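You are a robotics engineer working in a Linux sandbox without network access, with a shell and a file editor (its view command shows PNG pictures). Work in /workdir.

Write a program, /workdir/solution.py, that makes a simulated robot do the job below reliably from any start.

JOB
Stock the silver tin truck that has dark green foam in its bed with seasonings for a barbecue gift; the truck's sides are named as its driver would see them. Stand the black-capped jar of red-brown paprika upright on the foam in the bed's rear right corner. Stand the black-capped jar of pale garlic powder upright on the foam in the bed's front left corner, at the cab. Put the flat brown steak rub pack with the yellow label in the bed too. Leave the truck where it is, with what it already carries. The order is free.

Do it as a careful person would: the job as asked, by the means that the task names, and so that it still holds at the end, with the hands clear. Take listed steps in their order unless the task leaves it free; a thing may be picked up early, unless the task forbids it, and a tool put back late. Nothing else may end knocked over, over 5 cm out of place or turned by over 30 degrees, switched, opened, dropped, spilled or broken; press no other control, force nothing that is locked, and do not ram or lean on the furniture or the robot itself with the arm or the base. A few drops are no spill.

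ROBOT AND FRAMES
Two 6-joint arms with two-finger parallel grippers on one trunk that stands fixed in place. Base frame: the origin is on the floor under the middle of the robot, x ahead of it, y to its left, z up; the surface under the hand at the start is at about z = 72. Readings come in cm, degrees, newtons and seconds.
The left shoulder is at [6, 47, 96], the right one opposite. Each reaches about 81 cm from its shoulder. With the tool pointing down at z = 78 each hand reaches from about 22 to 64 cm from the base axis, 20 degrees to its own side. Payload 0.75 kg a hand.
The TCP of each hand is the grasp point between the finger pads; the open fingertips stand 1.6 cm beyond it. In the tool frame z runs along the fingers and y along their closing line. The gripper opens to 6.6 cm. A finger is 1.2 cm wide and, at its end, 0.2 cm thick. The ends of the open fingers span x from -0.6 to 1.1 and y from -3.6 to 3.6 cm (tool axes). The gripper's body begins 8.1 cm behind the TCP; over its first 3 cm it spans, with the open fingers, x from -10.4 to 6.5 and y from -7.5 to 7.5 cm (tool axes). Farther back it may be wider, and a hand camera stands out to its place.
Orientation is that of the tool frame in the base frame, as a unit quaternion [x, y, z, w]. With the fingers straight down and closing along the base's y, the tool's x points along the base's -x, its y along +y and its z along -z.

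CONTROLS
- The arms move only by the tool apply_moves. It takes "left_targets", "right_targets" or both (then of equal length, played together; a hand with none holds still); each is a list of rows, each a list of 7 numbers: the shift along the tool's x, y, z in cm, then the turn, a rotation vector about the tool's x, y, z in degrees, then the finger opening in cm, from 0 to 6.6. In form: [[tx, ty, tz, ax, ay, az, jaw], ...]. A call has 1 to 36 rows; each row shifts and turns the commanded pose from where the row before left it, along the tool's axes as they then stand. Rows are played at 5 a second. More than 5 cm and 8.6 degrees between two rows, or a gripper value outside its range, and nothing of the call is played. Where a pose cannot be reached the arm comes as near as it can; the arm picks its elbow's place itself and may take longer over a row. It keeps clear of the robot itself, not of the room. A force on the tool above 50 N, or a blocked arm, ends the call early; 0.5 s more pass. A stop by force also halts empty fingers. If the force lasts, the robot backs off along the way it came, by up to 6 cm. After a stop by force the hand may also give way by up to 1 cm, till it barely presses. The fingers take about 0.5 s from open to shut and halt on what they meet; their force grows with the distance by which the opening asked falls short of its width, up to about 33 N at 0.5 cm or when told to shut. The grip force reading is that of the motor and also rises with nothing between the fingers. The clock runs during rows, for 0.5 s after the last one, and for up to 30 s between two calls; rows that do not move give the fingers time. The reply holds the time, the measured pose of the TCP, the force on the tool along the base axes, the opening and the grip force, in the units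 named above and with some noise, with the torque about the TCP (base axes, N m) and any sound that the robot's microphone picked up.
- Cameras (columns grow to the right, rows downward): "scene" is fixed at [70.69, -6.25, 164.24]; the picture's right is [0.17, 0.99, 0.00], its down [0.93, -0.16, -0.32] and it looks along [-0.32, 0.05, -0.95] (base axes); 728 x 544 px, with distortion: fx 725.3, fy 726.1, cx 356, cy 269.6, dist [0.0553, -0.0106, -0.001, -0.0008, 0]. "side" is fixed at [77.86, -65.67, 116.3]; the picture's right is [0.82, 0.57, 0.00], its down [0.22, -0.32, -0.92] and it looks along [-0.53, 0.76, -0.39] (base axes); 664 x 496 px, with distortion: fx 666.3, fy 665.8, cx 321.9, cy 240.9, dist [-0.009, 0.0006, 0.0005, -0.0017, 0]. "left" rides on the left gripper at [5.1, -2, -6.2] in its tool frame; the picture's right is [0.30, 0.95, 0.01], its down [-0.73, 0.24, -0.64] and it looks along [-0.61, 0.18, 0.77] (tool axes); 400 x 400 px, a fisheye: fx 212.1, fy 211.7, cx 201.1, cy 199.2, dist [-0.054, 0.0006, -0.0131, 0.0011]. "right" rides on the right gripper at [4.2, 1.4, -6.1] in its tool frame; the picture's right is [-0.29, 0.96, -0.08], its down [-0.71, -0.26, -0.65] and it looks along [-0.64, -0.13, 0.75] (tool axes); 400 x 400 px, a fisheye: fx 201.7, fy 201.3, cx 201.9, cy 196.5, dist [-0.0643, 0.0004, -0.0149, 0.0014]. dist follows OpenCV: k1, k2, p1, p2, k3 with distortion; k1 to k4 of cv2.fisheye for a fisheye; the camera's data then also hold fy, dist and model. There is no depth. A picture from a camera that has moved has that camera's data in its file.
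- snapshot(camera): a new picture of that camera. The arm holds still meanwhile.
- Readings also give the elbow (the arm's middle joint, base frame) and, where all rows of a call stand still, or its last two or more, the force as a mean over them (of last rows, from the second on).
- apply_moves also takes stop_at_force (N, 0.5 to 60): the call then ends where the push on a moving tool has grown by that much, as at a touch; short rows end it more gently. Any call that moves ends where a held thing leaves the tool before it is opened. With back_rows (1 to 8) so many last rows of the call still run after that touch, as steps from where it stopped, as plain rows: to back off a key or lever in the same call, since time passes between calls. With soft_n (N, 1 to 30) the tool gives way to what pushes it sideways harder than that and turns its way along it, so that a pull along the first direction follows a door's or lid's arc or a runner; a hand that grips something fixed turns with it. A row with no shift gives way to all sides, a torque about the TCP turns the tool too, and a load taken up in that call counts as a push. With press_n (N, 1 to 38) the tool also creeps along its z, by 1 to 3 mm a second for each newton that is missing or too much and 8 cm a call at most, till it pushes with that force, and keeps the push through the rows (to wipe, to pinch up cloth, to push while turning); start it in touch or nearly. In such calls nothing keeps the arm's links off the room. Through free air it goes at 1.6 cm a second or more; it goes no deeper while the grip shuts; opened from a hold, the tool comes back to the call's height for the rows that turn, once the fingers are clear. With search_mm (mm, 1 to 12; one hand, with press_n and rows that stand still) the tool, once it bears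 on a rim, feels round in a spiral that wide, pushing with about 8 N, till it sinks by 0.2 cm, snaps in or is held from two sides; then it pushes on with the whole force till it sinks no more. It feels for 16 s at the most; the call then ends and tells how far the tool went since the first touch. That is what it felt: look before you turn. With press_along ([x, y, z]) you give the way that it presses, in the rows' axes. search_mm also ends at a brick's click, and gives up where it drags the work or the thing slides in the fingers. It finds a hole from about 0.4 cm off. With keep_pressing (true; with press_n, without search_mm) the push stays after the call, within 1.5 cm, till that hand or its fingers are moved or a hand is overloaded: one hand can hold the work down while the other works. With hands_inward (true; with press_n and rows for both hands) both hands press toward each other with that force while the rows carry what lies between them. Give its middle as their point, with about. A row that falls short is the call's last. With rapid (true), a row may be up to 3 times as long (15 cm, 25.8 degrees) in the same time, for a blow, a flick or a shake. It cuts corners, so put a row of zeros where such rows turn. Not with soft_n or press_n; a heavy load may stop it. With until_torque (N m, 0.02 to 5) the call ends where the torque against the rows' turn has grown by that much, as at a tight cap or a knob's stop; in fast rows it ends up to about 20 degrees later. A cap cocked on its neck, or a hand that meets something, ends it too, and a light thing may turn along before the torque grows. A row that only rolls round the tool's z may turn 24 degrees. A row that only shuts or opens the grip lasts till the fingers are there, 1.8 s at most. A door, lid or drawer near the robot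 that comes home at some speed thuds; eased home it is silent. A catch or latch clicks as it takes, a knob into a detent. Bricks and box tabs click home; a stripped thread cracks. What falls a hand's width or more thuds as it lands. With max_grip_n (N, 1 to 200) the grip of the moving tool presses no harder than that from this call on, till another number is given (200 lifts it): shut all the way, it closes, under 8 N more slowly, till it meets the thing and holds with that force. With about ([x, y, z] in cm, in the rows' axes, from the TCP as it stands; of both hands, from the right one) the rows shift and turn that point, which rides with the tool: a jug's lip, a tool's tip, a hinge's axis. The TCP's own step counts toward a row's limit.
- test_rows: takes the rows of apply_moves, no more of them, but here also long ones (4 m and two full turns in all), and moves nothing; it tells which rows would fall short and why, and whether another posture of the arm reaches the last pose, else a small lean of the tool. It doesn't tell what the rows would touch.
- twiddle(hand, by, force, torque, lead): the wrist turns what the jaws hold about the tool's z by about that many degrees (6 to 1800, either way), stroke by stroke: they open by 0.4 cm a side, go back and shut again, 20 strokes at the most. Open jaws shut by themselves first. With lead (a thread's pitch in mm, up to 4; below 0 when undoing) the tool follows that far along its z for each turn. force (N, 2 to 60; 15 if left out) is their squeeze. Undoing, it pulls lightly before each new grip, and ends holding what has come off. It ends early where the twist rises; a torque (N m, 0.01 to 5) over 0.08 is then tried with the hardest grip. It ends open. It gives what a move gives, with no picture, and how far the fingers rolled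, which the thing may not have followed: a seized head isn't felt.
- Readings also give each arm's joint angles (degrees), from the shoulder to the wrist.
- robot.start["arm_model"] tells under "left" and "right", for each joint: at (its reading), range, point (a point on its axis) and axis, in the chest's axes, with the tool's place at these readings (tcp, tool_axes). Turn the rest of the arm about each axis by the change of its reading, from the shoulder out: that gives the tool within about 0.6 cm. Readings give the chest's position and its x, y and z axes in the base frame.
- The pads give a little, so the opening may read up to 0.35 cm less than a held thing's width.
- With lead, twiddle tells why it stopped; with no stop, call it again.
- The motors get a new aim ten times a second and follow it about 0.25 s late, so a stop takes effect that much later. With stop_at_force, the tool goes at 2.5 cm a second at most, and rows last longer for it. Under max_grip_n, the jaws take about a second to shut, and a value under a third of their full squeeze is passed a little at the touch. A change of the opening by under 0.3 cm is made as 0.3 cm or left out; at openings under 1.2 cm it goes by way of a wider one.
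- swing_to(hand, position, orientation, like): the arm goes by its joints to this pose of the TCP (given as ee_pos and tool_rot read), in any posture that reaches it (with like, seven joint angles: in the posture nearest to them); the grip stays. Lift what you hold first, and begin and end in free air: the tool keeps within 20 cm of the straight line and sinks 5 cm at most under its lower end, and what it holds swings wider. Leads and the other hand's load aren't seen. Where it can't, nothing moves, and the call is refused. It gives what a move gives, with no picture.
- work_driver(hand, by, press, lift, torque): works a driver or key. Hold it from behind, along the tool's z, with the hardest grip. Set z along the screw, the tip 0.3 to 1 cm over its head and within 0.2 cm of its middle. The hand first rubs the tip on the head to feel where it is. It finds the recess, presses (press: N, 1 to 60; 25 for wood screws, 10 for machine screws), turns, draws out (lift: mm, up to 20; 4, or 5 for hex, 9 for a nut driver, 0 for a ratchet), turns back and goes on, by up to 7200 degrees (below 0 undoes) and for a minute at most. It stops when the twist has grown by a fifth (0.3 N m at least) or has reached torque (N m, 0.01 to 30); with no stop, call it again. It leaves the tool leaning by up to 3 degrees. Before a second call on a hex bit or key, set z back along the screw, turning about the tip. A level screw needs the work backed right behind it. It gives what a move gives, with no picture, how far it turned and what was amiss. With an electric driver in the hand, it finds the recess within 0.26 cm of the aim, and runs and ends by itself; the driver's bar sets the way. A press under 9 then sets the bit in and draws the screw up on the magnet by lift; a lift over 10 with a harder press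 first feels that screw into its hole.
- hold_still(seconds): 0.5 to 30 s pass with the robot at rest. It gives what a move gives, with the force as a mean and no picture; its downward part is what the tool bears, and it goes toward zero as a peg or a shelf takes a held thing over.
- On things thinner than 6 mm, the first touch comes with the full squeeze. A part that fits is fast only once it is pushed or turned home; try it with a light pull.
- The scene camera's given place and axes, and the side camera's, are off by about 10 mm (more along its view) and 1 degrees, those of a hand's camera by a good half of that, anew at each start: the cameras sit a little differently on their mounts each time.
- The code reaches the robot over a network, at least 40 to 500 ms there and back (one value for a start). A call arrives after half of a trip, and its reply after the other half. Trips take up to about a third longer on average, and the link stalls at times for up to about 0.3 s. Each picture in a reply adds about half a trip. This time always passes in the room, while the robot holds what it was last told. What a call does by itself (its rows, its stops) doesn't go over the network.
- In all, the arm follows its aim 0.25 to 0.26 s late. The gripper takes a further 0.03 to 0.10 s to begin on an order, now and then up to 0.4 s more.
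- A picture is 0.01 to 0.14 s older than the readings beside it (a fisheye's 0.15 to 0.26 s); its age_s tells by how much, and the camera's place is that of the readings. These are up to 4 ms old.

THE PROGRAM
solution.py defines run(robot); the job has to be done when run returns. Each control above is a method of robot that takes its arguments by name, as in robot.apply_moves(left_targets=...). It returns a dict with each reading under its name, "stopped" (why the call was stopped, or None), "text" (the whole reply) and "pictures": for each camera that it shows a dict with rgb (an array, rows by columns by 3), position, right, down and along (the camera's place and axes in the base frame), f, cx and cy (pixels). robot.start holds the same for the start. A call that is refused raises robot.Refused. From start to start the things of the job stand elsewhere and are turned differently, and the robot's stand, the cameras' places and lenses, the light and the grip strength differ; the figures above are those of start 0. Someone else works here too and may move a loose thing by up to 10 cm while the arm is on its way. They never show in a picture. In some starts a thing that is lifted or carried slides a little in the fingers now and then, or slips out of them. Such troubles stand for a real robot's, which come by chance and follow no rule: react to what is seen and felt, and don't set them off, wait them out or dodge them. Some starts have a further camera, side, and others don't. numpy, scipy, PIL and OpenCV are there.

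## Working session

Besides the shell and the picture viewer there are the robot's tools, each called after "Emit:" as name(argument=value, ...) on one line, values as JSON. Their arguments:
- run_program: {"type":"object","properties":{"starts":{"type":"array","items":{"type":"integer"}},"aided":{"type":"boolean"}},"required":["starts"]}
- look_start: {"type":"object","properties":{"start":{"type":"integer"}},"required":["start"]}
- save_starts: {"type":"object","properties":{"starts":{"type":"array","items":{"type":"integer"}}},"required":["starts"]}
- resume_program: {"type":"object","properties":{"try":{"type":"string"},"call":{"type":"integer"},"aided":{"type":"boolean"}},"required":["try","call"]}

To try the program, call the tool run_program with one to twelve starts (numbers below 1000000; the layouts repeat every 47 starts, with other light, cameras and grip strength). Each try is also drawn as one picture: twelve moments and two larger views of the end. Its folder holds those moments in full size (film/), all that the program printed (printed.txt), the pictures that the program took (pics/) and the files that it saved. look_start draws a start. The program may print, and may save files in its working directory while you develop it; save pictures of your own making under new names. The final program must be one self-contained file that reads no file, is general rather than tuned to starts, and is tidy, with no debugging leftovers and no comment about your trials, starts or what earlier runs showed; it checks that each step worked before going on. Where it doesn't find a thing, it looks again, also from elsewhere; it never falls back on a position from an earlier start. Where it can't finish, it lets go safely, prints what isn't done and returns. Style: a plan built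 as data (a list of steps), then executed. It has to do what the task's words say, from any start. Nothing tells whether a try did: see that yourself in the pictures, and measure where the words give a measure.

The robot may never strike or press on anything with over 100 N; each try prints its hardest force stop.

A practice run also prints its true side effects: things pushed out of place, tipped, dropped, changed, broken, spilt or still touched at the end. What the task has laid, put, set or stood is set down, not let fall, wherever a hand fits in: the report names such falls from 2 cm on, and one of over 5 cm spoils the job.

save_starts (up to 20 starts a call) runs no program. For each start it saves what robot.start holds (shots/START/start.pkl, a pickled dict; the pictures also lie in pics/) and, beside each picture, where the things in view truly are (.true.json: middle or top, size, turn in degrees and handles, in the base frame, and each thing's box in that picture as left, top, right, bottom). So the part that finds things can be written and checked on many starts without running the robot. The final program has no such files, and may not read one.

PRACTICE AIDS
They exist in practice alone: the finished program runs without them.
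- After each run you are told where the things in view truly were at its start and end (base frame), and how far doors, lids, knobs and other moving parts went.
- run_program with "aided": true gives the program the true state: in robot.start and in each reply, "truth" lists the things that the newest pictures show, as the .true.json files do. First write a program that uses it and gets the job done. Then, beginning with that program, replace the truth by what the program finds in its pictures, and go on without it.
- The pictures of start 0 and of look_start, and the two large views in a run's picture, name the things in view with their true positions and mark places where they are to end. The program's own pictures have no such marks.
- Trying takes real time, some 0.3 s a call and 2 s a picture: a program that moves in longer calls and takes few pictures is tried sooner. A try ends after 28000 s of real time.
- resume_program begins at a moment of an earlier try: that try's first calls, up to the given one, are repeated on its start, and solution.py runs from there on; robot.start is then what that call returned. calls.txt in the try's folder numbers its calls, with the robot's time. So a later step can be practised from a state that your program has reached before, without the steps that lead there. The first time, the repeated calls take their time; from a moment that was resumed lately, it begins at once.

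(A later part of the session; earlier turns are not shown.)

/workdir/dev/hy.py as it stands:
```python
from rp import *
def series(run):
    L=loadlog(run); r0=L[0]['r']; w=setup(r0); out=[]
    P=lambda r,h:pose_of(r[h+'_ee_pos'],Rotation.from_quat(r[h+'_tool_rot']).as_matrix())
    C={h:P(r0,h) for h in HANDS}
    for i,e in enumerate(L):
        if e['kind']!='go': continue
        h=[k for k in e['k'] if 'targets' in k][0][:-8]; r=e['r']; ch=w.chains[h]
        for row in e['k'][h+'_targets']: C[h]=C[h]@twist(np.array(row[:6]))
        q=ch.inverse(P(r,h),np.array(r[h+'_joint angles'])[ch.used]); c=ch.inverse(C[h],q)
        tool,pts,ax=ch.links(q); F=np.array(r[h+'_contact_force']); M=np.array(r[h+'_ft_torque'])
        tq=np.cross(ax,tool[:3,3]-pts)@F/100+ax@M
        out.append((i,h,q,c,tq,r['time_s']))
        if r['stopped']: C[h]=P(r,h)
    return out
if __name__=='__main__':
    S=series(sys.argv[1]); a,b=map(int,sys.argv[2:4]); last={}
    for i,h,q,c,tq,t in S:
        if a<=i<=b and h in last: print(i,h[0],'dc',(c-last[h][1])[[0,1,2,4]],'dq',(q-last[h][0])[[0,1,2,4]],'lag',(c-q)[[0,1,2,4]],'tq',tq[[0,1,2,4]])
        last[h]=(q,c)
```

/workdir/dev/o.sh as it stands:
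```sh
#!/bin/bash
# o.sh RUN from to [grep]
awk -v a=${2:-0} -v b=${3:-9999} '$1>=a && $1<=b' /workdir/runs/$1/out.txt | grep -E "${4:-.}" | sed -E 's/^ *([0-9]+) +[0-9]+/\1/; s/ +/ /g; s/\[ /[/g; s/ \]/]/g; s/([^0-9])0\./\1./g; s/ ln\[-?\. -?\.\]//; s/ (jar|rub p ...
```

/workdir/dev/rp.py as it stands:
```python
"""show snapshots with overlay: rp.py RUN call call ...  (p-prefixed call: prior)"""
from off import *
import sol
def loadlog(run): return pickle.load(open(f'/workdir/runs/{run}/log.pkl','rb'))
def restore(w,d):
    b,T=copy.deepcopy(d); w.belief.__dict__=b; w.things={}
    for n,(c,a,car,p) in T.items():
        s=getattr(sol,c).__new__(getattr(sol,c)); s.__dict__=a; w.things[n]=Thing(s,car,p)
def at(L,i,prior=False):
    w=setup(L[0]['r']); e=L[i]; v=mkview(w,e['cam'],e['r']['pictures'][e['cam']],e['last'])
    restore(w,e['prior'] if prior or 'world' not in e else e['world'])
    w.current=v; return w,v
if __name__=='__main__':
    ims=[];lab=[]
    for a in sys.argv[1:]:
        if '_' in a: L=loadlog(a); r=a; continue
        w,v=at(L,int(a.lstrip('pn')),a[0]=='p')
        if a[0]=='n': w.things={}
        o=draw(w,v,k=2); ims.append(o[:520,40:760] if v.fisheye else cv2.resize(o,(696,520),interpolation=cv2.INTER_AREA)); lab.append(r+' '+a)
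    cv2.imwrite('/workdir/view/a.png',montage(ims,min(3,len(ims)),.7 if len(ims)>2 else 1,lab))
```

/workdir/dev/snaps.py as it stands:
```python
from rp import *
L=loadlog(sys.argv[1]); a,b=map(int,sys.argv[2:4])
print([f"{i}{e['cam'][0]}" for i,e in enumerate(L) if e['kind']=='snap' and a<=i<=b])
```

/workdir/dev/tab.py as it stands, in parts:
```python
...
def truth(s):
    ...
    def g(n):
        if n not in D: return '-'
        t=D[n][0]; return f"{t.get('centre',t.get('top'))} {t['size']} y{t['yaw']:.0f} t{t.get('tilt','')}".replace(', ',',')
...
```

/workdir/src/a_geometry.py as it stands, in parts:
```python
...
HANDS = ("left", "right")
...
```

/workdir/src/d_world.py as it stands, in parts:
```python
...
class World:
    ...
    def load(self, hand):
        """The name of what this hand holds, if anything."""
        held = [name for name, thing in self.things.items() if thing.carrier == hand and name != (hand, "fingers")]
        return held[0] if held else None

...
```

Emit:
run_program(starts=[3,8,1,0], aided=true)

```text
start 3: the program ran to its end; ended at 392 s after 175 calls; force stops 0; side effects: none; picture: runs/011_start3/film.png
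truly, at the start (base frame, cm): paprika jar middle [45.6, -23.8, 79.9], turned -74.0 degrees; truck bed's rear right corner top [44.9, 9.7, 79.8], turned -88.0 degrees; garlic jar middle [38.3, 20.0, 80.0], turned -137.0 degrees; truck bed's front left corner top [50.7, -1.7, 79.6], turned -88.0 degrees; steak rub pack middle [33.7, -17.8, 79.9], turned 21.0 degrees; gift truck bed top [47.6, 4.3, 80.1], turned -88.0 degrees; jar cap middle [38.3, 20.0, 84.1], turned -137.0 degrees; gift truck rear right wheel middle [40.5, 8.6, 77.9], turned to -0.0 degrees (shut 0.0, open 360.0); lemon candy bar middle [51.3, 7.3, 82.7], turned -4.0 degrees; cocoa candy bar middle [51.4, 5.4, 82.7], turned -4.0 degrees; floral foam block middle [47.6, 4.3, 78.5], turned -88.0 degrees; paper shred tuft middle [51.9, 10.3, 80.6]; paper shred tuft middle [53.4, 1.4, 82.3]; gift truck rear left wheel middle [54.4, 9.2, 77.9], turned to -0.0 degrees (shut 0.0, open 360.0); tin gift truck middle [47.9, -1.3, 81.9], turned -88.0 degrees; jar cap middle [45.6, -23.8, 83.9], turned -74.0 degrees
truly, at the end (base frame, cm): paprika jar middle [44.6, 10.3, 84.4], turned 2.0 degrees; garlic jar middle [50.6, -1.2, 84.3], turned 136.0 degrees; truck bed's front left corner top [50.6, -1.2, 79.6], turned -86.0 degrees; steak rub pack middle [45.2, 2.0, 84.7], turned 41.0 degrees; gift truck bed top [47.4, 4.6, 80.1], turned -87.0 degrees; wooden heart middle [46.0, -49.5, 75.6], turned -74.0 degrees; mint candy bar middle [50.2, -40.2, 76.0], turned -86.0 degrees; box lid middle [55.8, 62.3, 84.8], turned -72.0 degrees; hot glue stick middle [63.1, -47.2, 81.0], turned 144.0 degrees; hot glue stick middle [63.5, -49.6, 81.0], turned -126.0 degrees; paper shred tuft middle [53.6, -31.3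, 76.3]; wooden heart middle [56.6, -56.1, 75.6], turned -148.0 degrees; hot glue stick middle [65.6, -46.8, 81.0], turned 54.0 degrees; gift box middle [55.8, 62.3, 80.0], turned -72.0 degrees; hot glue stick middle [66.0, -49.2, 81.0], turned -36.0 degrees; glue stick glass middle [64.5, -48.2, 78.3], turned -56.0 degrees
truly, parts that move: gift truck rear right wheel turns from 0 (shut) to 360 (open) degrees: -0 at the start, -6.4 to 20.6 on the way, -5.5 at the end; gift truck rear left wheel turns from 0 (shut) to 360 (open) degrees: -0 at the start, -9.8 to 17.2 on the way, -8.9 at the end; gift truck front right wheel turns from 0 (shut) to 360 (open) degrees: -0 at the start, -5.6 to 20.6 on the way, -5.6 at the end; gift truck front left wheel turns from 0 (shut) to 360 (open) degrees: -0 at the start, -0 to -0 on the way, -0 at the end

start 8: the program ran to its end; ended at 499 s after 197 calls; force stops 0; side effects: none; picture: runs/011_start8/film.png
truly, at the start (base frame, cm): paprika jar middle [51.9, -24.2, 79.5], turned 77.0 degrees; truck bed's rear right corner top [48.2, 12.5, 79.5], turned -85.0 degrees; garlic jar middle [46.0, 24.0, 79.7], turned -25.0 degrees; truck bed's front left corner top [54.6, 1.4, 79.3], turned -85.0 degrees; steak rub pack middle [26.1, -17.8, 79.8], turned -63.0 degrees; gift truck bed top [51.2, 7.2, 79.8], turned -85.0 degrees; jar cap middle [51.9, -24.2, 83.4], turned 77.0 degrees; gift truck front right wheel middle [45.7, -8.9, 77.6], turned to -0.0 degrees (shut 0.0, open 360.0); tin gift truck middle [51.7, 1.6, 81.7], turned -85.0 degrees; jar cap middle [46.0, 24.0, 83.9], turned -25.0 degrees; gift truck rear right wheel middle [43.8, 11.2, 77.6], turned to -0.0 degrees (shut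 0.0, open 360.0); lemon candy bar middle [54.7, 10.4, 82.5], turned -5.0 degrees; paper shred tuft middle [57.2, 4.6, 82.1]; cocoa candy bar middle [54.9, 8.5, 82.5], turned -1.0 degrees; gift truck front left wheel middle [59.6, -7.6, 77.6], turned to -0.0 degrees (shut 0.0, open 360.0); floral foam block middle [51.2, 7.2, 78.3], turned -85.0 degrees
truly, at the end (base frame, cm): paprika jar middle [48.0, 11.8, 83.9], turned 41.0 degrees; truck bed's rear right corner top [48.1, 11.7, 79.5], turned -84.0 degrees; garlic jar middle [54.6, 0.7, 84.0], turned -116.0 degrees; truck bed's front left corner top [54.6, 0.7, 79.3], turned -84.0 degrees; steak rub pack middle [49.3, 3.8, 84.6], turned -17.0 degrees; gift truck bed top [51.1, 6.6, 79.8], turned -84.0 degrees; wooden heart middle [44.8, -52.2, 75.4], turned -110.0 degrees; mint candy bar middle [48.6, -41.6, 75.7], turned -98.0 degrees; wooden heart middle [51.8, -53.4, 75.4], turned -103.0 degrees; hot glue stick middle [58.8, -58.8, 80.8], turned 164.0 degrees; stick-on gift bow middle [57.4, 50.5, 76.1], turned -104.0 degrees; paper shred tuft middle [53.4, -34.1, 76.0]; hot glue stick middle [60.9, -57.6, 80.8], turned 74.0 degrees; cherry candy bar middle [58.6, -45.6, 75.7], turned -127.0 degrees; hot glue stick middle [60.0, -61.0, 80.8], turned -106.0 degrees; hot glue stick middle [62.1, -59.8, 80.8], turned -16.0 degrees
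truly, parts that move: gift truck front right wheel turns from 0 (shut) to 360 (open) degrees: -0 at the start, -0 to 17.9 on the way, 16.2 at the end; gift truck rear right wheel turns from 0 (shut) to 360 (open) degrees: -0 at the start, -0 to 8.9 on the way, 5.7 at the end; gift truck front left wheel turns from 0 (shut) to 360 (open) degrees: -0 at the start, -5.4 to 15.4 on the way, 15.4 at the end; gift truck rear left wheel turns from 0 (shut) to 360 (open) degrees: -0 at the start, -5.8 to 9.2 on the way, 7.4 at the end

start 1: the program ran to its end; ended at 415 s after 179 calls; force stops 0; side effects: none; picture: runs/011_start1/film.png
truly, at the start (base frame, cm): paprika jar middle [38.9, -26.3, 74.9], turned 164.0 degrees; truck bed's rear right corner top [49.5, 7.9, 75.0], turned -98.0 degrees; garlic jar middle [40.2, 28.9, 75.2], turned -133.0 degrees; truck bed's front left corner top [52.8, -3.5, 74.8], turned -98.0 degrees; steak rub pack middle [30.6, -25.0, 75.2], turned 174.0 degrees; gift truck bed top [51.1, 2.5, 75.3], turned -98.0 degrees; jar cap middle [40.2, 28.9, 79.0], turned -133.0 degrees; gift truck rear right wheel middle [45.3, 7.6, 73.2], turned to 0.0 degrees (shut 0.0, open 360.0); jar cap middle [38.9, -26.3, 78.4], turned 164.0 degrees; lemon candy bar middle [55.0, 4.5, 77.7], turned -1.0 degrees; cocoa candy bar middle [54.7, 2.8, 77.7], turned -1.0 degrees; paper shred tuft middle [56.1, 7.2, 75.7]; floral foam block middle [51.1, 2.5, 73.8], turned -98.0 degrees; paper shred tuft middle [54.0, -0.6, 75.9]; gift truck rear left wheel middle [58.1, 5.7, 73.2], turned to 0.0 degrees (shut 0.0, open 360.0); gift truck front right wheel middle [42.6, -10.8, 73.2], turned to 0.0 degrees (shut 0.0, open 360.0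)
truly, at the end (base frame, cm): paprika jar middle [49.1, 7.2, 79.0], turned -108.0 degrees; truck bed's rear right corner top [49.3, 6.8, 75.0], turned -98.0 degrees; garlic jar middle [52.7, -4.6, 79.2], turned 104.0 degrees; truck bed's front left corner top [52.7, -4.6, 74.8], turned -98.0 degrees; steak rub pack middle [48.4, -0.6, 79.6], turned -156.0 degrees; gift truck bed top [50.8, 1.3, 75.3], turned -98.0 degrees; wooden heart middle [41.1, -49.6, 71.1], turned -49.0 degrees; mint candy bar middle [43.1, -35.8, 71.4], turned -117.0 degrees; stick-on gift bow middle [49.9, 42.1, 71.8], turned -60.0 degrees; glue gun switch middle [58.6, -61.8, 79.9], slid to 0.0 (shut 0.0, open 0.8); wooden heart middle [52.5, -50.3, 71.1], turned -111.0 degrees; cherry candy bar middle [53.2, -39.9, 71.4], turned -89.0 degrees; hot glue stick middle [60.1, -61.2, 78.9], turned 52.0 degrees; hot glue stick middle [63.6, -45.8, 76.1], turned -165.0 degrees; paper shred tuft middle [49.7, -28.9, 71.7]; hot glue stick middle [64.7, -43.8, 76.1], turned 106.0 degrees
truly, parts that move: gift truck rear right wheel turns from 0 (shut) to 360 (open) degrees: 0 at the start, 0 to 17.3 on the way, 2.1 at the end; gift truck rear left wheel turns from 0 (shut) to 360 (open) degrees: 0 at the start, 0 to 39.1 on the way, 23.7 at the end; gift truck front right wheel turns from 0 (shut) to 360 (open) degrees: 0 at the start, 0 to 43.5 on the way, 28.1 at the end; gift truck front left wheel turns from 0 (shut) to 360 (open) degrees: 0 at the start, 0 to 42.6 on the way, 39.7 at the end; glue gun switch slides from 0 (shut) to 8 (open) mm: 0 at the start, 0 to 0 on the way, 0 at the end

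start 0: the program ran to its end; ended at 649 s after 275 calls; force stops 0; side effects: none; picture: runs/011_start0/film.png
truly, at the start (base frame, cm): paprika jar middle [48.5, -26.3, 76.1], turned 77.0 degrees; truck bed's rear right corner top [55.8, 2.6, 76.3], turned -97.0 degrees; garlic jar middle [43.9, 23.4, 76.5], turned -44.0 degrees; truck bed's front left corner top [59.4, -8.9, 76.1], turned -97.0 degrees; steak rub pack middle [28.7, -8.1, 76.4], turned 164.0 degrees; gift truck bed top [57.5, -2.9, 76.6], turned -97.0 degrees; jar cap middle [43.9, 23.4, 80.4], turned -44.0 degrees; jar cap middle [48.5, -26.3, 79.8], turned 77.0 degrees; gift truck rear right wheel middle [51.5, 2.3, 74.5], turned to 0.0 degrees (shut 0.0, open 360.0); lemon candy bar middle [61.4, -0.7, 79.1], turned 1.0 degrees; gift truck front right wheel middle [49.1, -16.6, 74.5], turned to 0.0 degrees (shut 0.0, open 360.0); cocoa candy bar middle [61.2, -2.4, 79.1], turned 3.0 degrees; floral foam block middle [57.5, -2.9, 75.1], turned -97.0 degrees; paper shred tuft middle [62.6, 2.0, 77.1]; tin gift truck middle [56.9, -8.1, 78.3], turned -97.0 degrees; paper shred tuft middle [62.5, -6.5, 78.7]
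truly, at the end (base frame, cm): paprika jar middle [55.9, 2.7, 80.4], turned 95.0 degrees; truck bed's rear right corner top [55.8, 2.6, 76.3], turned -98.0 degrees; garlic jar middle [59.4, -8.9, 80.6], turned -147.0 degrees; truck bed's front left corner top [59.4, -8.9, 76.1], turned -98.0 degrees; steak rub pack middle [55.0, -4.7, 80.9], turned -149.0 degrees; gift truck bed top [57.5, -2.9, 76.6], turned -97.0 degrees; mint candy bar middle [48.3, -40.3, 72.6], turned -41.0 degrees; wooden heart middle [53.5, -52.4, 72.3], turned -59.0 degrees; box lid middle [62.6, 61.6, 80.7], turned -69.0 degrees; wooden heart middle [59.0, -44.2, 72.3], turned -76.0 degrees; hot glue stick middle [65.5, -50.4, 77.5], turned -163.0 degrees; hot glue stick middle [66.5, -48.4, 77.5], turned 108.0 degrees; stick-on gift bow middle [62.0, 44.7, 73.0], turned -81.0 degrees; hot glue stick middle [67.6, -51.5, 77.5], turned -72.0 degrees; glue gun switch middle [66.9, -62.1, 81.4], slid to 0.0 (shut 0.0, open 0.9); paper shred tuft middle [56.9, -28.7, 73.0]
truly, parts that move: gift truck rear right wheel turns from 0 (shut) to 360 (open) degrees: 0 at the start, 0 to 5.6 on the way, 0.2 at the end; gift truck front right wheel turns from 0 (shut) to 360 (open) degrees: 0 at the start, 0 to 6 on the way, 0.2 at the end; gift truck front left wheel turns from 0 (shut) to 360 (open) degrees: 0 at the start, 0 to 6 on the way, 5.6 at the end; gift truck rear left wheel turns from 0 (shut) to 360 (open) degrees: 0 at the start, 0 to 6 on the way, 0.2 at the end; glue gun switch slides from 0 (shut) to 9 (open) mm: 0 at the start, 0 to 0 on the way, 0 at the end
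Setback: the truck is no longer where it was.
```

Emit:
save_starts(starts=[50,51,52,54,55,57,58,60,61,62,64,65,66,67,68,69,70,71,72,73])

```text
shots/50: start.pkl, pics/000_scene.true.json, pics/000_right.true.json, pics/000_left.true.json, pics/000_side.true.json
shots/51: start.pkl, pics/000_scene.true.json, pics/000_right.true.json, pics/000_left.true.json, pics/000_side.true.json
shots/52: start.pkl, pics/000_scene.true.json, pics/000_right.true.json, pics/000_left.true.json, pics/000_side.true.json
shots/54: start.pkl, pics/000_scene.true.json, pics/000_right.true.json, pics/000_left.true.json, pics/000_side.true.json
shots/55: start.pkl, pics/000_scene.true.json, pics/000_right.true.json, pics/000_left.true.json, pics/000_side.true.json
shots/57: start.pkl, pics/000_scene.true.json, pics/000_right.true.json, pics/000_left.true.json, pics/000_side.true.json
shots/58: start.pkl, pics/000_scene.true.json, pics/000_right.true.json, pics/000_left.true.json, pics/000_side.true.json
shots/60: start.pkl, pics/000_scene.true.json, pics/000_right.true.json, pics/000_left.true.json, pics/000_side.true.json
shots/61: start.pkl, pics/000_scene.true.json, pics/000_right.true.json, pics/000_left.true.json, pics/000_side.true.json
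shots/62: start.pkl, pics/000_scene.true.json, pics/000_right.true.json, pics/000_left.true.json, pics/000_side.true.json
shots/64: start.pkl, pics/000_scene.true.json, pics/000_right.true.json, pics/000_left.true.json, pics/000_side.true.json
shots/65: start.pkl, pics/000_scene.true.json, pics/000_right.true.json, pics/000_left.true.json, pics/000_side.true.json
shots/66: start.pkl, pics/000_scene.true.json, pics/000_right.true.json, pics/000_left.true.json, pics/000_side.true.json
shots/67: start.pkl, pics/000_scene.true.json, pics/000_right.true.json, pics/000_left.true.json, pics/000_side.true.json
shots/68: start.pkl, pics/000_scene.true.json, pics/000_right.true.json, pics/000_left.true.json, pics/000_side.true.json
shots/69: start.pkl, pics/000_scene.true.json, pics/000_right.true.json, pics/000_left.true.json, pics/000_side.true.json
shots/70: start.pkl, pics/000_scene.true.json, pics/000_right.true.json, pics/000_left.true.json, pics/000_side.true.json
shots/71: start.pkl, pics/000_scene.true.json, pics/000_right.true.json, pics/000_left.true.json, pics/000_side.true.json
shots/72: start.pkl, pics/000_scene.true.json, pics/000_right.true.json, pics/000_left.true.json, pics/000_side.true.json
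shots/73: start.pkl, pics/000_scene.true.json, pics/000_right.true.json, pics/000_left.true.json, pics/000_side.true.json
```

```bash
cd /workdir; cat dev/tab.py | head -20; for s in 3 1; do echo == $s; W=175 dev/o.sh 011_start$s | grep -v -E "> inspect|reach_th|> stock|> pick|> locate|> put|> let" | sed -n '1,4p;11,48p'; done
```

```text
import json,glob,pickle,os,sys
import numpy as np
def truth(s):
    T={}
    for f in sorted(glob.glob(f'/workdir/shots/{s}/pics/*.true.json')):
        for t in json.load(open(f))['things']:
            k=(t['name'],tuple(t.get('centre',t.get('top'))))
            T[k]=t
    D={}
    for (n,_),t in T.items(): D.setdefault(n,[]).append(t)
    return D
if __name__=='__main__':
  for s in sorted(int(x) for x in os.listdir('shots')):
    D=truth(s); d=pickle.load(open(f'shots/{s}/start.pkl','rb'))
    def g(n):
        if n not in D: return '-'
        t=D[n][0]; return f"{t.get('centre',t.get('top'))} {t['size']} y{t['yaw']:.0f} t{t.get('tilt','')}".replace(', ',',')
    print(s,'side' in d['pictures'],'T',g('tin gift truck'),'P',g('paprika jar'),'G',g('garlic jar'),'S',g('steak rub pack'))
== 3
0 > survey 
7 find truck [.77 .78 .72 .] 
21 cal left 1.00 [.87 .88 .88 .88 .87]
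35 cal right 1.00 [.83 .83 .82 .81 .82]
72 grip gar {} 1.34 left 39 8.68 4.37
76 trk gar .74 .74/.7|.75/.6 est[-16.08 -8.68 -4.77] err[-.06 .06 .03] tilt0 low-4.8
77 settle [.9 .9 .1]
78 trk gar .67 .67/.8|.66/.8 est[-16.07 -8.75 -4.77] err[-.05 -. .03] tilt0 low-4.8
81 settle [-2.2 -.6 -.4] [-.2 2.1 -.5] [.5 . .4]
82 trk gar .59 .59/.6|.58/.6 est[-16.05 -8.79 -4.77] err[-.03 -.04 .03] tilt0 low-4.8
83 settle [.4 1.7 -1.4]
86 pat gar .97 [-.2 -.2 . .1 -.1 .7] est[-15.81 -8.59 -2.64] ln[.1 .1] err[-.09 .07 .06] tilt0 low-2.7
90 pat gar .82 T.96/1.1 est[3.72 -1.19 3.17] ln[.6 .4] err[-.09 -.03 .07] tilt0 low3.1
93 settle [1.7 .5 3.1] [.8 1. 3.2] [.2 -. 1.]
94 pat gar .83 T.83/.4 est[4.25 -1.22 .7] ln[-.3 .7] err[-.14 -.11 .1] tilt1 low.6
96 settle [1.7 -.1 3.7] [1. 1.1 1.9]
97 pat gar .85 T.78/1.5 est[5.75 .07 .24] ln[.1 .2] err[-.04 -.01 .14] tilt0 low.1
98 settle [-. 1.7 1.9]
99 pat gar .85 T.82/1.0 est[6.07 1.6 .18] ln[.5 .1] err[-.05 .02 .08] tilt0 low.1
103 settle [4.9 .8 3.5] [-.6 -3.3 4.5] [3.9 -1.9 5.3] [1.4 1.5 -.7]
104 pat gar .85 T.73/.4 est[6.17 2.74 .48] ln[.1 1.1] err[-.02 .05 .08] tilt1 low.3
107 settle [3.3 -2.8 13.3] [4.8 -3.9 4.8] [. -.8 -1.3]
108 pat gar .86 T.88/1.0 est[6.01 2.82 1.44] ln[.3 -.1] err[.03 .02 .04] tilt0 low1.4
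113 settle [1.4 -1.9 7.8] [3.1 -3.5 7.5] [3.2 -1.6 5.4] [1.3 -.8 2.2] [-.8 .6 -1.4]
115 trk tru .45 .38/3.0|.52/1.3|.51/.4 
115 pat gar .85 est[5.88 2.88 -.48] ln[.2 -.1] err[-.06 -.02 .12] tilt0 low-.6
119 pat gar .83 [-. -. -. .1 .4 1.] T.86/1.6 est[5.87 2.85 -.49] ln[.6 -.1] err[-.14 -.05 .01] tilt0 low-.5
119 grip pap {} .68 right 39 8.47 4.21
125 trk pap .65 .65/.7|.64/.5 est[27.06 -3.4 -4.77] err[-.1 -.08 .03] tilt0 low-4.8
126 settle [-.3 .3 .6]
127 trk pap .68 .68/1.1|.66/.9 est[27. -3.4 -4.77] err[-.17 -.08 .03] tilt0 low-4.8
128 settle [-.7 -.3 1.1]
129 trk pap .58 .58/1.0|.58/.3 est[26.93 -3.35 -4.77] err[-.23 -.02 .03] tilt0 low-4.8
130 settle [.9 -1.2 1.3]
133 pat pap .96 [.1 .2 .1 .4 . -1.1] est[26.96 -3.38 -2.89] ln[-1.1 .5] err[-.19 -.02 .11] tilt1 low-3.0
137 pat pap .87 T.89/1.7 est[-5.13 -2.53 3.32] ln[-.4 .2] err[.07 -.08 .22] tilt1 low3.1
138 settle [.1 -.3 -1.3]
139 pat pap .86 T.81/1.0 est[-5.49 -2.58 1.47] ln[. .2] err[.14 -.15 .27] tilt0 low1.2
140 settle [-.3 .1 .4]
142 pat pap .85 T.81/2.7 est[-5.52 -2.48 -.1] ln[.2 -.6] err[.23 -.12 .2] tilt1 low-.3
146 pat pap .81 [-. .1 -. -.6 .8 .7] T.89/1.2 est[-5.52 -2.55 -.14] ln[-.8 -.9] err[.15 -.12 .16] tilt2 low-.4
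146 grip ste {} .67 right 18 7.36 1.20
== 1
0 > survey 
6 find truck [.67 .66 .62 .67] 
19 cal left 1.00 [.77 .76 .77 .76 .76]
35 cal right 1.00 [.77 .78 .76 .75 .78]
74 grip gar {} 4.07 left 46 8.59 4.06
78 trk gar .83 .83/.5|.83/.4 est[-24.48 -14.92 -4.45] err[.14 -.46 -.] tilt0 low-4.5
79 settle [.8 .8 .]
80 trk gar .80 .80/.8|.81/.8 est[-24.42 -14.91 -4.45] err[.2 -.44 .] tilt0 low-4.5
81 settle [.1 .6 1.4]
82 trk gar .69 .69/1.2|.69/1.0 est[-24.34 -14.87 -4.44] err[.29 -.4 .01] tilt0 low-4.5
83 settle [1.1 -1.4 1.3]
86 pat gar .95 [.1 .2 -.1 -.6 -.5 .] est[-24.49 -15.14 -2.55] ln[.8 .2] err[.36 -.33 .1] tilt0 low-2.7
91 pat gar .77 T.77/2.1 est[3.36 -1.57 3.14] ln[.6 .3] err[-.12 -.13 .19] tilt2 low2.9
93 settle [1.8 -2.2 2.4] [.2 .5 .8]
94 pat gar .82 T.74/1.0 est[3.88 -1.45 .74] ln[-.6 .3] err[-.19 -.08 .29] tilt1 low.4
95 settle [.4 -. 1.8]
96 pat gar .85 T.72/1.6 est[5.39 -.12 .27] ln[-.1 .4] err[-.18 -.06 .22] tilt1 low-.1
99 settle [-3.8 -3.7 .3] [-3.2 -2.7 .1] [-.3 -.5 .4]
100 pat gar .86 T.78/2.1 est[5.37 1.33 .35] ln[.1 -.1] err[-.19 -.07 .2] tilt1 low.0
103 settle [-5.3 -3. -.8] [-4.2 -3.5 1.4] [1.1 .6 2.2]
104 pat gar .86 T.81/1.6 est[5.69 2.53 .12] ln[.7 .6] err[-.14 -.07 .17] tilt2 low-.2
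106 settle [-1.9 -4.6 7.6] [-2.4 -3. .9]
107 pat gar .85 T.81/1.2 est[5.31 2.66 1.33] ln[-.1 .3] err[-.17 -.11 .18] tilt1 low1.1
112 settle [-2.3 -. .1] [.5 -.6 4.1] [-3.2 -3.8 2.8] [-3.3 -2.6 .6] [-.1 .5 -.3]
114 pat gar .85 T.73/3.5 est[5.62 2.55 -.37] ln[-.6 .1] err[-.11 -.15 .18] tilt1 low-.5
118 trk tru .67 .59/4.4|.76/2.4|.75/1.2 
118 pat gar .82 est[5.6 2.56 -.38] ln[-.4 .1] err[-. -.13 .07] tilt0 low-.5
118 grip pap {} 1.37 right 39 7.38 3.73
124 trk pap .84 .84/.9|.84/.8 est[28.4 -8.08 -4.43] err[.02 -.15 .02] tilt0 low-4.5
125 settle [-1.2 -1.2 -1.1]
126 trk pap .86 .86/1.3|.86/1.2 est[28.33 -8.08 -4.42] err[-.05 -.15 .03] tilt0 low-4.5
127 settle [.3 .6 -.7]
128 trk pap .77 .77/1.1|.76/1.2 est[28.27 -8.1 -4.41] err[-.11 -.17 .04] tilt0 low-4.5
130 settle [-2. -1.7 -1.] [-1.3 -1.4 .2]
133 pat pap .94 [-. .2 -. -.3 -.2 -.6] est[28.25 -8.16 -2.71] ln[-.5 .4] err[-.07 -.19 .14] tilt1 low-2.8
137 pat pap .77 T.80/1.5 est[-5.08 -2.26 3.4] ln[-.6 .3] err[.13 -.09 .05] tilt0 low3.3
140 settle [.8 1.6 5.9] [1.8 1.1 6.] [.8 -.8 2.7]
141 pat pap .78 T.75/1.1 est[-5.13 -2.43 1.11] ln[-.3 .2] err[.17 -.05 -.04] tilt0 low1.1
144 settle [1.2 2.1 7.] [2.5 1.6 6.5] [.3 -.1 2.7]
146 trk tru .68 .68/1.2|.63/.4|.63/.3 
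146 pat pap .80 est[-5.23 -2.38 -.26] ln[-.6 .5] err[.26 -.05 -.01] tilt0 low-.3
150 trk tru .66 .66/1.2|.66/.7|.66/.7 
```

```bash
cd /workdir/dev; (python3 hy.py 011_start3 87 114; python3 hy.py 011_start1 134 145) | sed -E 's/ +/ /g; s/\[ /[/g; s/([^0-9])0\./\1./g; s/tq.*//'; cd ..; python3 - <<'E'
import sys; sys.path.insert(0,'dev')
from tab import *
for s in [3,8]+[x for x in sorted(map(int,os.listdir('shots'))) if x>46]:
    D=truth(s); d=pickle.load(open(f'shots/{s}/start.pkl','rb')); t=D['tin gift truck'][0]
    print(s,t['foot_top_z'][0],t['size'][0],t['centre'][0],round(d['pictures']['scene']['position'][2]),round(d['left_ee_pos'][2]),end=' | ')
E
```

```text
87 l dc [.25 -11.92 -7.93 12.65] dq [.48 -12.5 -7.08 12.62] lag [-.43 -.77 -1.12 .22] 
88 l dc [-13.91 31.88 -45.56 -4.55] dq [-14.22 30.67 -46.23 -4.24] lag [-.13 .44 -.44 -.08] 
89 l dc [. 1.68 6.64 -6.69] dq [.01 1.83 5.53 -6.34] lag [-.13 .29 .67 -.43] 
91 l dc [.59 2.37 1.43 -3.45] dq [.28 2.27 1.71 -3.59] lag [.17 .39 .38 -.29] 
92 l dc [-.51 . -.01 -.13] dq [-.11 .09 -.02 -.2 ] lag [-.22 .31 .4 -.22] 
93 l dc [-.23 -.01 -1.1 .85] dq [-.18 -.07 -.38 .62] lag [-.28 .37 -.33 .01] 
95 l dc [.93 4.84 -7.95 2.53] dq [.59 4.81 -7.91 2.51] lag [.06 .41 -.37 .04] 
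96 l dc [-.32 -. -.46 .33] dq [-.08 .32 -.93 .75] lag [-.17 .09 .09 -.39] 
98 l dc [-.8 2.73 -5.2 2.34] dq [-.63 3.11 -5.84 2.57] lag [-.34 -.29 .74 -.62] 
100 l dc [-.98 2.56 -3.58 2.37] dq [-.89 2.24 -3.96 2.39] lag [-.43 .03 1.11 -.64] 
101 l dc [-.32 . -.46 -.07] dq [-.56 .16 -.12 -.05] lag [-.18 -.13 .77 -.66] 
102 l dc [.63 -.01 -.53 1.08] dq [.27 .19 -.34 .75] lag [.18 -.32 .58 -.33] 
103 l dc [-.32 . -.67 -.1 ] dq [.01 .14 -1.2 .38] lag [-.15 -.46 1.11 -.81] 
105 l dc [.7 -2.89 2.01 -.74] dq [.32 -.82 2.05 -1.05] lag [.23 -2.53 1.07 -.5 ] 
106 l dc [-.26 -.86 -.8 .97] dq [-.05 -.82 -.11 .99] lag [.02 -2.57 .37 -.53] 
107 l dc [. . -.61 -.63] dq [-.03 -.17 -.49 -.59] lag [.05 -2.4 .26 -.57] 
109 l dc [-.11 3.56 2.53 -1.55] dq [-.15 .89 1.89 -1.97] lag [.1 .28 .91 -.15] 
110 l dc [.01 -2.41 -.5 .68] dq [-.07 . -.22 .77] lag [.18 -2.13 .62 -.24] 
111 l dc [.2 -.33 -.5 -.26] dq [.09 -.07 -.19 .02] lag [.28 -2.4 .31 -.52] 
112 l dc [-.34 -.23 -.35 -.2 ] dq [-.05 -.04 -.43 .07] lag [-.01 -2.58 .39 -.8 ] 
113 l dc [. -.09 -.15 -.09] dq [.02 -.07 -.45 .02] lag [-.03 -2.6 .69 -.91] 
114 l dc [.41 3.88 2.52 -2.08] dq [.27 .36 1.87 -3.11] lag [.11 .92 1.33 .12] 
134 r dc [-.23 -16.4 -5.49 13.95] dq [.13 -16.66 -4.51 13.7 ] lag [-.16 -1.56 -.24 .2 ] 
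135 r dc [1.06 38.63 -61.76 -21.66] dq [.65 37.05 -62.04 -20.79] lag [.26 .02 .04 -.67] 
136 r dc [-.28 3.67 5.38 -8.64] dq [-.01 3.88 4.16 -8.62] lag [-.01 -.19 1.26 -.69] 
138 r dc [.01 1.52 2.38 -4.04] dq [. 1.35 2.58 -4.09] lag [-. -.01 1.05 -.64] 
139 r dc [.35 -2.34 -.82 .4 ] dq [.06 .12 -.3 .39] lag [.28 -2.47 .54 -.63] 
140 r dc [-.32 -.43 -.3 .35] dq [-. -.04 -.46 .18] lag [-.04 -2.86 .7 -.45] 
142 r dc [-.05 3.72 1.21 -1.67] dq [-.09 1.14 .24 -.78] lag [-. -.27 1.67 -1.34] 
143 r dc [.35 -2.15 -1.59 1.19] dq [.14 -.03 -.11 .28] lag [.21 -2.39 .18 -.43] 
144 r dc [-.26 -.41 -.2 -.08] dq [-.02 .03 -.68 .28] lag [-.03 -2.83 .66 -.79] 
145 r dc [-.08 3.58 2.02 -2.62] dq [-.02 .38 .72 -2.39] lag [-.09 .37 1.96 -1.02] Traceback (most recent call last):
  File "<stdin>", line 4, in <module>
KeyError: 'tin gift truck'
```

```bash
cd /workdir/dev; cat > hy2.py <<'E'
from hy import *
import glob
for run in [r.split('/')[-1] for p in sys.argv[1:] for r in sorted(glob.glob(f'/workdir/runs/{p}*'))]:
    S=series(run); o=run
    for h in HANDS:
        s=[x for x in S if x[1]==h]; A=[];b=[];A0=[];b0=[];W=[]
        for p,x in zip(s,s[1:]):
            dq=x[2]-p[2]; lag=x[3]-x[2]; q=x[2]
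            st=(30.6*np.sin(np.radians(q[1]+11.3))+30*np.sin(np.radians(q[1]+11.3+q[2]-11.3))-50)/10
            if abs(dq[1])>.25 and abs(dq[2])>.25 and np.abs(dq).max()<20: A.append([1,st,np.sign(dq[1]),np.sign(dq[1])*st,.5*np.sign(dq[2])]); b.append(lag[1]+.5*lag[2])
            if abs(dq[0])>.15: A0.append([1,np.sign(dq[0])]); b0.append(lag[0])
        if len(b)>14:
            f=least_squares(lambda x:np.array(A)@x-b,np.zeros(5),loss='cauchy',f_scale=.1); g=least_squares(lambda x:np.array(A0)@x-b0,np.zeros(2),loss='cauchy',f_scale=.1)
            o+=f' {h[0]}{len(b)} {f.x} {np.median(abs(f.fun)):.2f} y{g.x[1]:.2f}'
    print(o)
E
python3 hy2.py 010 011 007 | sed -E 's/ +/ /g; s/\[ /[/g; s/([^0-9])0\./\1./g'; cd ..; python3 - <<'E'
import sys; sys.path.insert(0,'dev')
from tab import *
for s in [3,8]+[x for x in sorted(map(int,os.listdir('shots'))) if x>46]:
    D=truth(s); d=pickle.load(open(f'shots/{s}/start.pkl','rb')); t=D['gift truck bed'][0]
    print(s,t['top'][2],t['size'][0],t['top'][0],round(d['pictures']['scene']['position'][2]),round(d['left_ee_pos'][2]),end=' | ')
E
```

```text
010_start0 l53 [-.54 -.17 1.16 .13 .48] .11 y.14 r84 [-.63 -.31 1.16 .18 .43] .09 y.15
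010_start1 l63 [-.33 -.02 1.26 .28 .46] .11 y.09 r92 [-.86 -.3 1.27 .17 .39] .09 y.17
010_start3 l24 [-.48 -.22 1.08 .09 .46] .09 y.06 r46 [-.75 -.33 1.21 .19 .52] .09 y.13
010_start8 l77 [-.65 -.16 1.27 .2 .69] .10 y.10 r46 [-.62 -.35 1.17 .22 .43] .07 y.12
011_start0 l32 [-.49 -.2 1.23 .22 .54] .07 y.17 r42 [-.75 -.31 1.22 .2 .42] .08 y.12
011_start1 l21 [-.73 -.43 1.24 .19 .46] .05 y.14 r26 [-.82 -.31 1.26 .17 .38] .07 y.16
011_start3 l26 [-.78 -.28 1.22 .26 .54] .12 y.12 r26 [-.7 -.21 1.21 .14 .35] .11 y.12
011_start8 l43 [-.79 -.37 1.28 .11 .43] .12 y.12 r22 [-.09 .3 .4 -.38 .23] .11 y.14
007_start0
007_start12
007_start16
007_start32
007_start49
007_start56
007_start6
007_start61
3 76.8 15.7 48.1 163 100 | 8 77.3 15.9 46.5 169 105 | 50 76.8 15.7 48.1 164 98 | 51 74.5 15.1 44.6 166 99 | 52 75.9 15.3 52.8 163 100 | 54 77.0 15.7 44.2 165 103 | 55 77.3 15.9 46.5 169 101 | 57 76.9 15.8 49.0 160 102 | 58 77.3 15.5 52.5 198 103 | 60 75.8 15.6 52.7 168 96 | 61 75.0 15.4 54.9 163 97 | 62 77.4 15.7 47.9 169 107 | 64 77.3 15.7 51.4 168 104 | 65 75.6 15.3 47.4 164 105 | 66 76.7 15.5 52.0 170 96 | 67 74.3 15.2 50.8 163 96 | 68 77.5 15.7 46.2 165 106 | 69 75.1 15.2 49.3 163 104 | 70 75.4 15.4 46.0 166 99 | 71 75.3 15.1 46.8 201 103 | 72 77.6 15.9 50.6 163 107 | 73 77.7 15.9 53.4 167 98 | 
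```

```bash
cd /workdir; for s in 0 8; do echo == $s; W=150 dev/o.sh 011_start$s 70 | grep -E "grip.*\{\}|trk tru|!!|let_go|pat.*T\." | grep -v -E "low[0-9]\." | head -42; done
```

```text
== 0
90 > let_go left table est[.61 -27.09 -4.63] ln[.4 -.2] err[.23 .05 -.08] tilt0 low-4.6 
94 grip gar {} 2.27 right 32 9.30 4.14
116 pat gar .71 T.92/2.1 est[4.04 -1.35 .56] ln[-.5 .4] err[.01 . -.19] tilt1 low.8
119 pat gar .72 T.94/1.2 est[5.47 .05 .66] ln[.4 -.5] err[-.03 -.07 -.19] tilt1 low.8
121 pat gar .72 T.95/1.0 est[5.58 1.49 .37] ln[-. -.3] err[.01 -.03 -.18] tilt0 low.5
124 pat gar .72 [-.1 . .4 .3 .9 .2] T.94/1.2 est[5.74 2.67 .03] ln[-1.3 .8] err[-.17 . -.42] tilt1 low.4
133 pat gar .70 T.91/1.4 est[5.56 2.69 -.92] ln[.3 .1] err[-.26 .16 -.47] tilt1 low-.5
133 > let_go right truck est[5.56 2.69 -.92] ln[.3 .1] err[-.26 .16 -.47] tilt1 low-.5
137 pat gar .70 [-.1 .1 . .3 -.4 .3] T.87/.9 est[5.47 2.79 -.91] ln[-.1 -.1] err[-.26 .16 -.36] tilt0 low-.5
137 grip pap {} 1.82 right 46 7.46 3.72
156 trk tru .00 .00/.0|.00/.0|.00/.0 
156 !! the truck is no longer where it was
166 > let_go right table est[.51 -26.98 -4.59] ln[.2 -.3] err[.55 -.09 .01] tilt0 low-4.6
220 grip pap {} .69 left 32 7.40 3.75
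241 pat pap .67 T.83/.8 est[-5.13 -2.36 -.19] ln[-.5 -.2] err[. -.13 .11] tilt1 low-.3
241 > let_go left truck est[-5.13 -2.36 -.19] ln[-.5 -.2] err[. -.13 .11] tilt1 low-.3 
245 pat pap .62 [. . -. -2.2 -.9 .3] T.89/.7 est[-5.15 -2.33 -.2] ln[-2.1 -1.9] err[.07 -.2 .1] tilt2 low-.4
245 grip ste {} .52 right 32 6.36 1.10
269 pat ste .84 [-. -.1 . .7 .9 1.2] T.77/2.0 est[2.34 -2.07 .2] ln[-.1 -.1] err[.25 .19 .25] tilt0 low.0
269 > let_go right truck est[2.34 -2.07 .2] ln[-.1 -.1] err[.25 .19 .25] tilt0 low.0
273 pat ste .76 T.77/.9 est[2.31 -2.01 .15] ln[.1 -.5] err[.23 .21 .2] tilt0 low.0
== 8
73 grip gar {} 1.96 left 39 8.73 4.36
94 pat gar .86 T.86/.6 est[4.35 -1.17 .78] ln[-.1 .2] err[.03 -.08 -.02] tilt0 low.8
98 pat gar .87 T.92/1.8 est[5.75 -. .4] ln[-.2 .1] err[-.09 -.09 .] tilt0 low.4
100 pat gar .87 T.80/.8 est[5.87 1.73 .24] ln[.1 -.1] err[-.11 -.16 .04] tilt1 low.2
104 pat gar .86 T.86/.7 est[6.05 2.9 .17] ln[.3 .3] err[-.11 -.15 -.03] tilt1 low.2
120 pat gar .87 T.76/1.1 est[6.39 3.31 -.03] ln[-.9 -1.1] err[.03 -.14 -.04] tilt1 low.0
121 pat gar .87 T.79/.8 est[6.36 3.32 -.05] ln[-.8 -1.] err[.01 -.13 -.06] tilt1 low.0
130 trk tru .63 .62/4.0|.72/1.4|.72/.8 
130 > let_go left truck est[6.03 2.72 -.47] ln[-.2 .3] err[-.32 -.01 .03] tilt0 low-.5 
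134 pat gar .85 T.89/.9 est[6.04 2.74 -.45] ln[-.2 -.] err[-.1 -.04 .05] tilt0 low-.5
134 grip pap {} 2.73 right 46 8.22 4.05
162 pat pap .86 [-. . -. .6 .6 -1.1] T.76/.7 est[-5.37 -2.63 -.25] ln[-1.3 -1.3] err[.13 -.1 .04] tilt2 low-.4
162 > let_go right truck est[-5.37 -2.63 -.25] ln[-1.3 -1.3] err[.13 -.1 .04] tilt2 low-.4
166 pat pap .83 T.79/.8 est[-5.39 -2.62 -.27] ln[-1.5 -1.1] err[-.01 -.17 .03] tilt2 low-.4
166 grip ste {} .58 left 39 6.87 1.06
191 pat ste .75 T.80/.9 est[2.47 -2.46 -.39] ln[.3 .1] err[-.09 -.27 -.39] tilt1 low.0
191 > let_go left truck est[2.47 -2.46 -.39] ln[.3 .1] err[-.09 -.27 -.39] tilt1 low.0 
195 pat ste .68 [-.1 -. -. .1 .1 1.] T.79/1.0 est[2.49 -2.4 -.4] ln[.2 -.] err[-.1 -.32 -.4] tilt0 low.0
```

```bash
cd /workdir/dev; python3 snaps.py 011_start8 166 200; python3 rp.py 011_start0 121 124 156 011_start8 120 162 191
```

```text
['166r', '172l', '175l', '177l', '182l', '186l', '188l', '191l', '195l']
```

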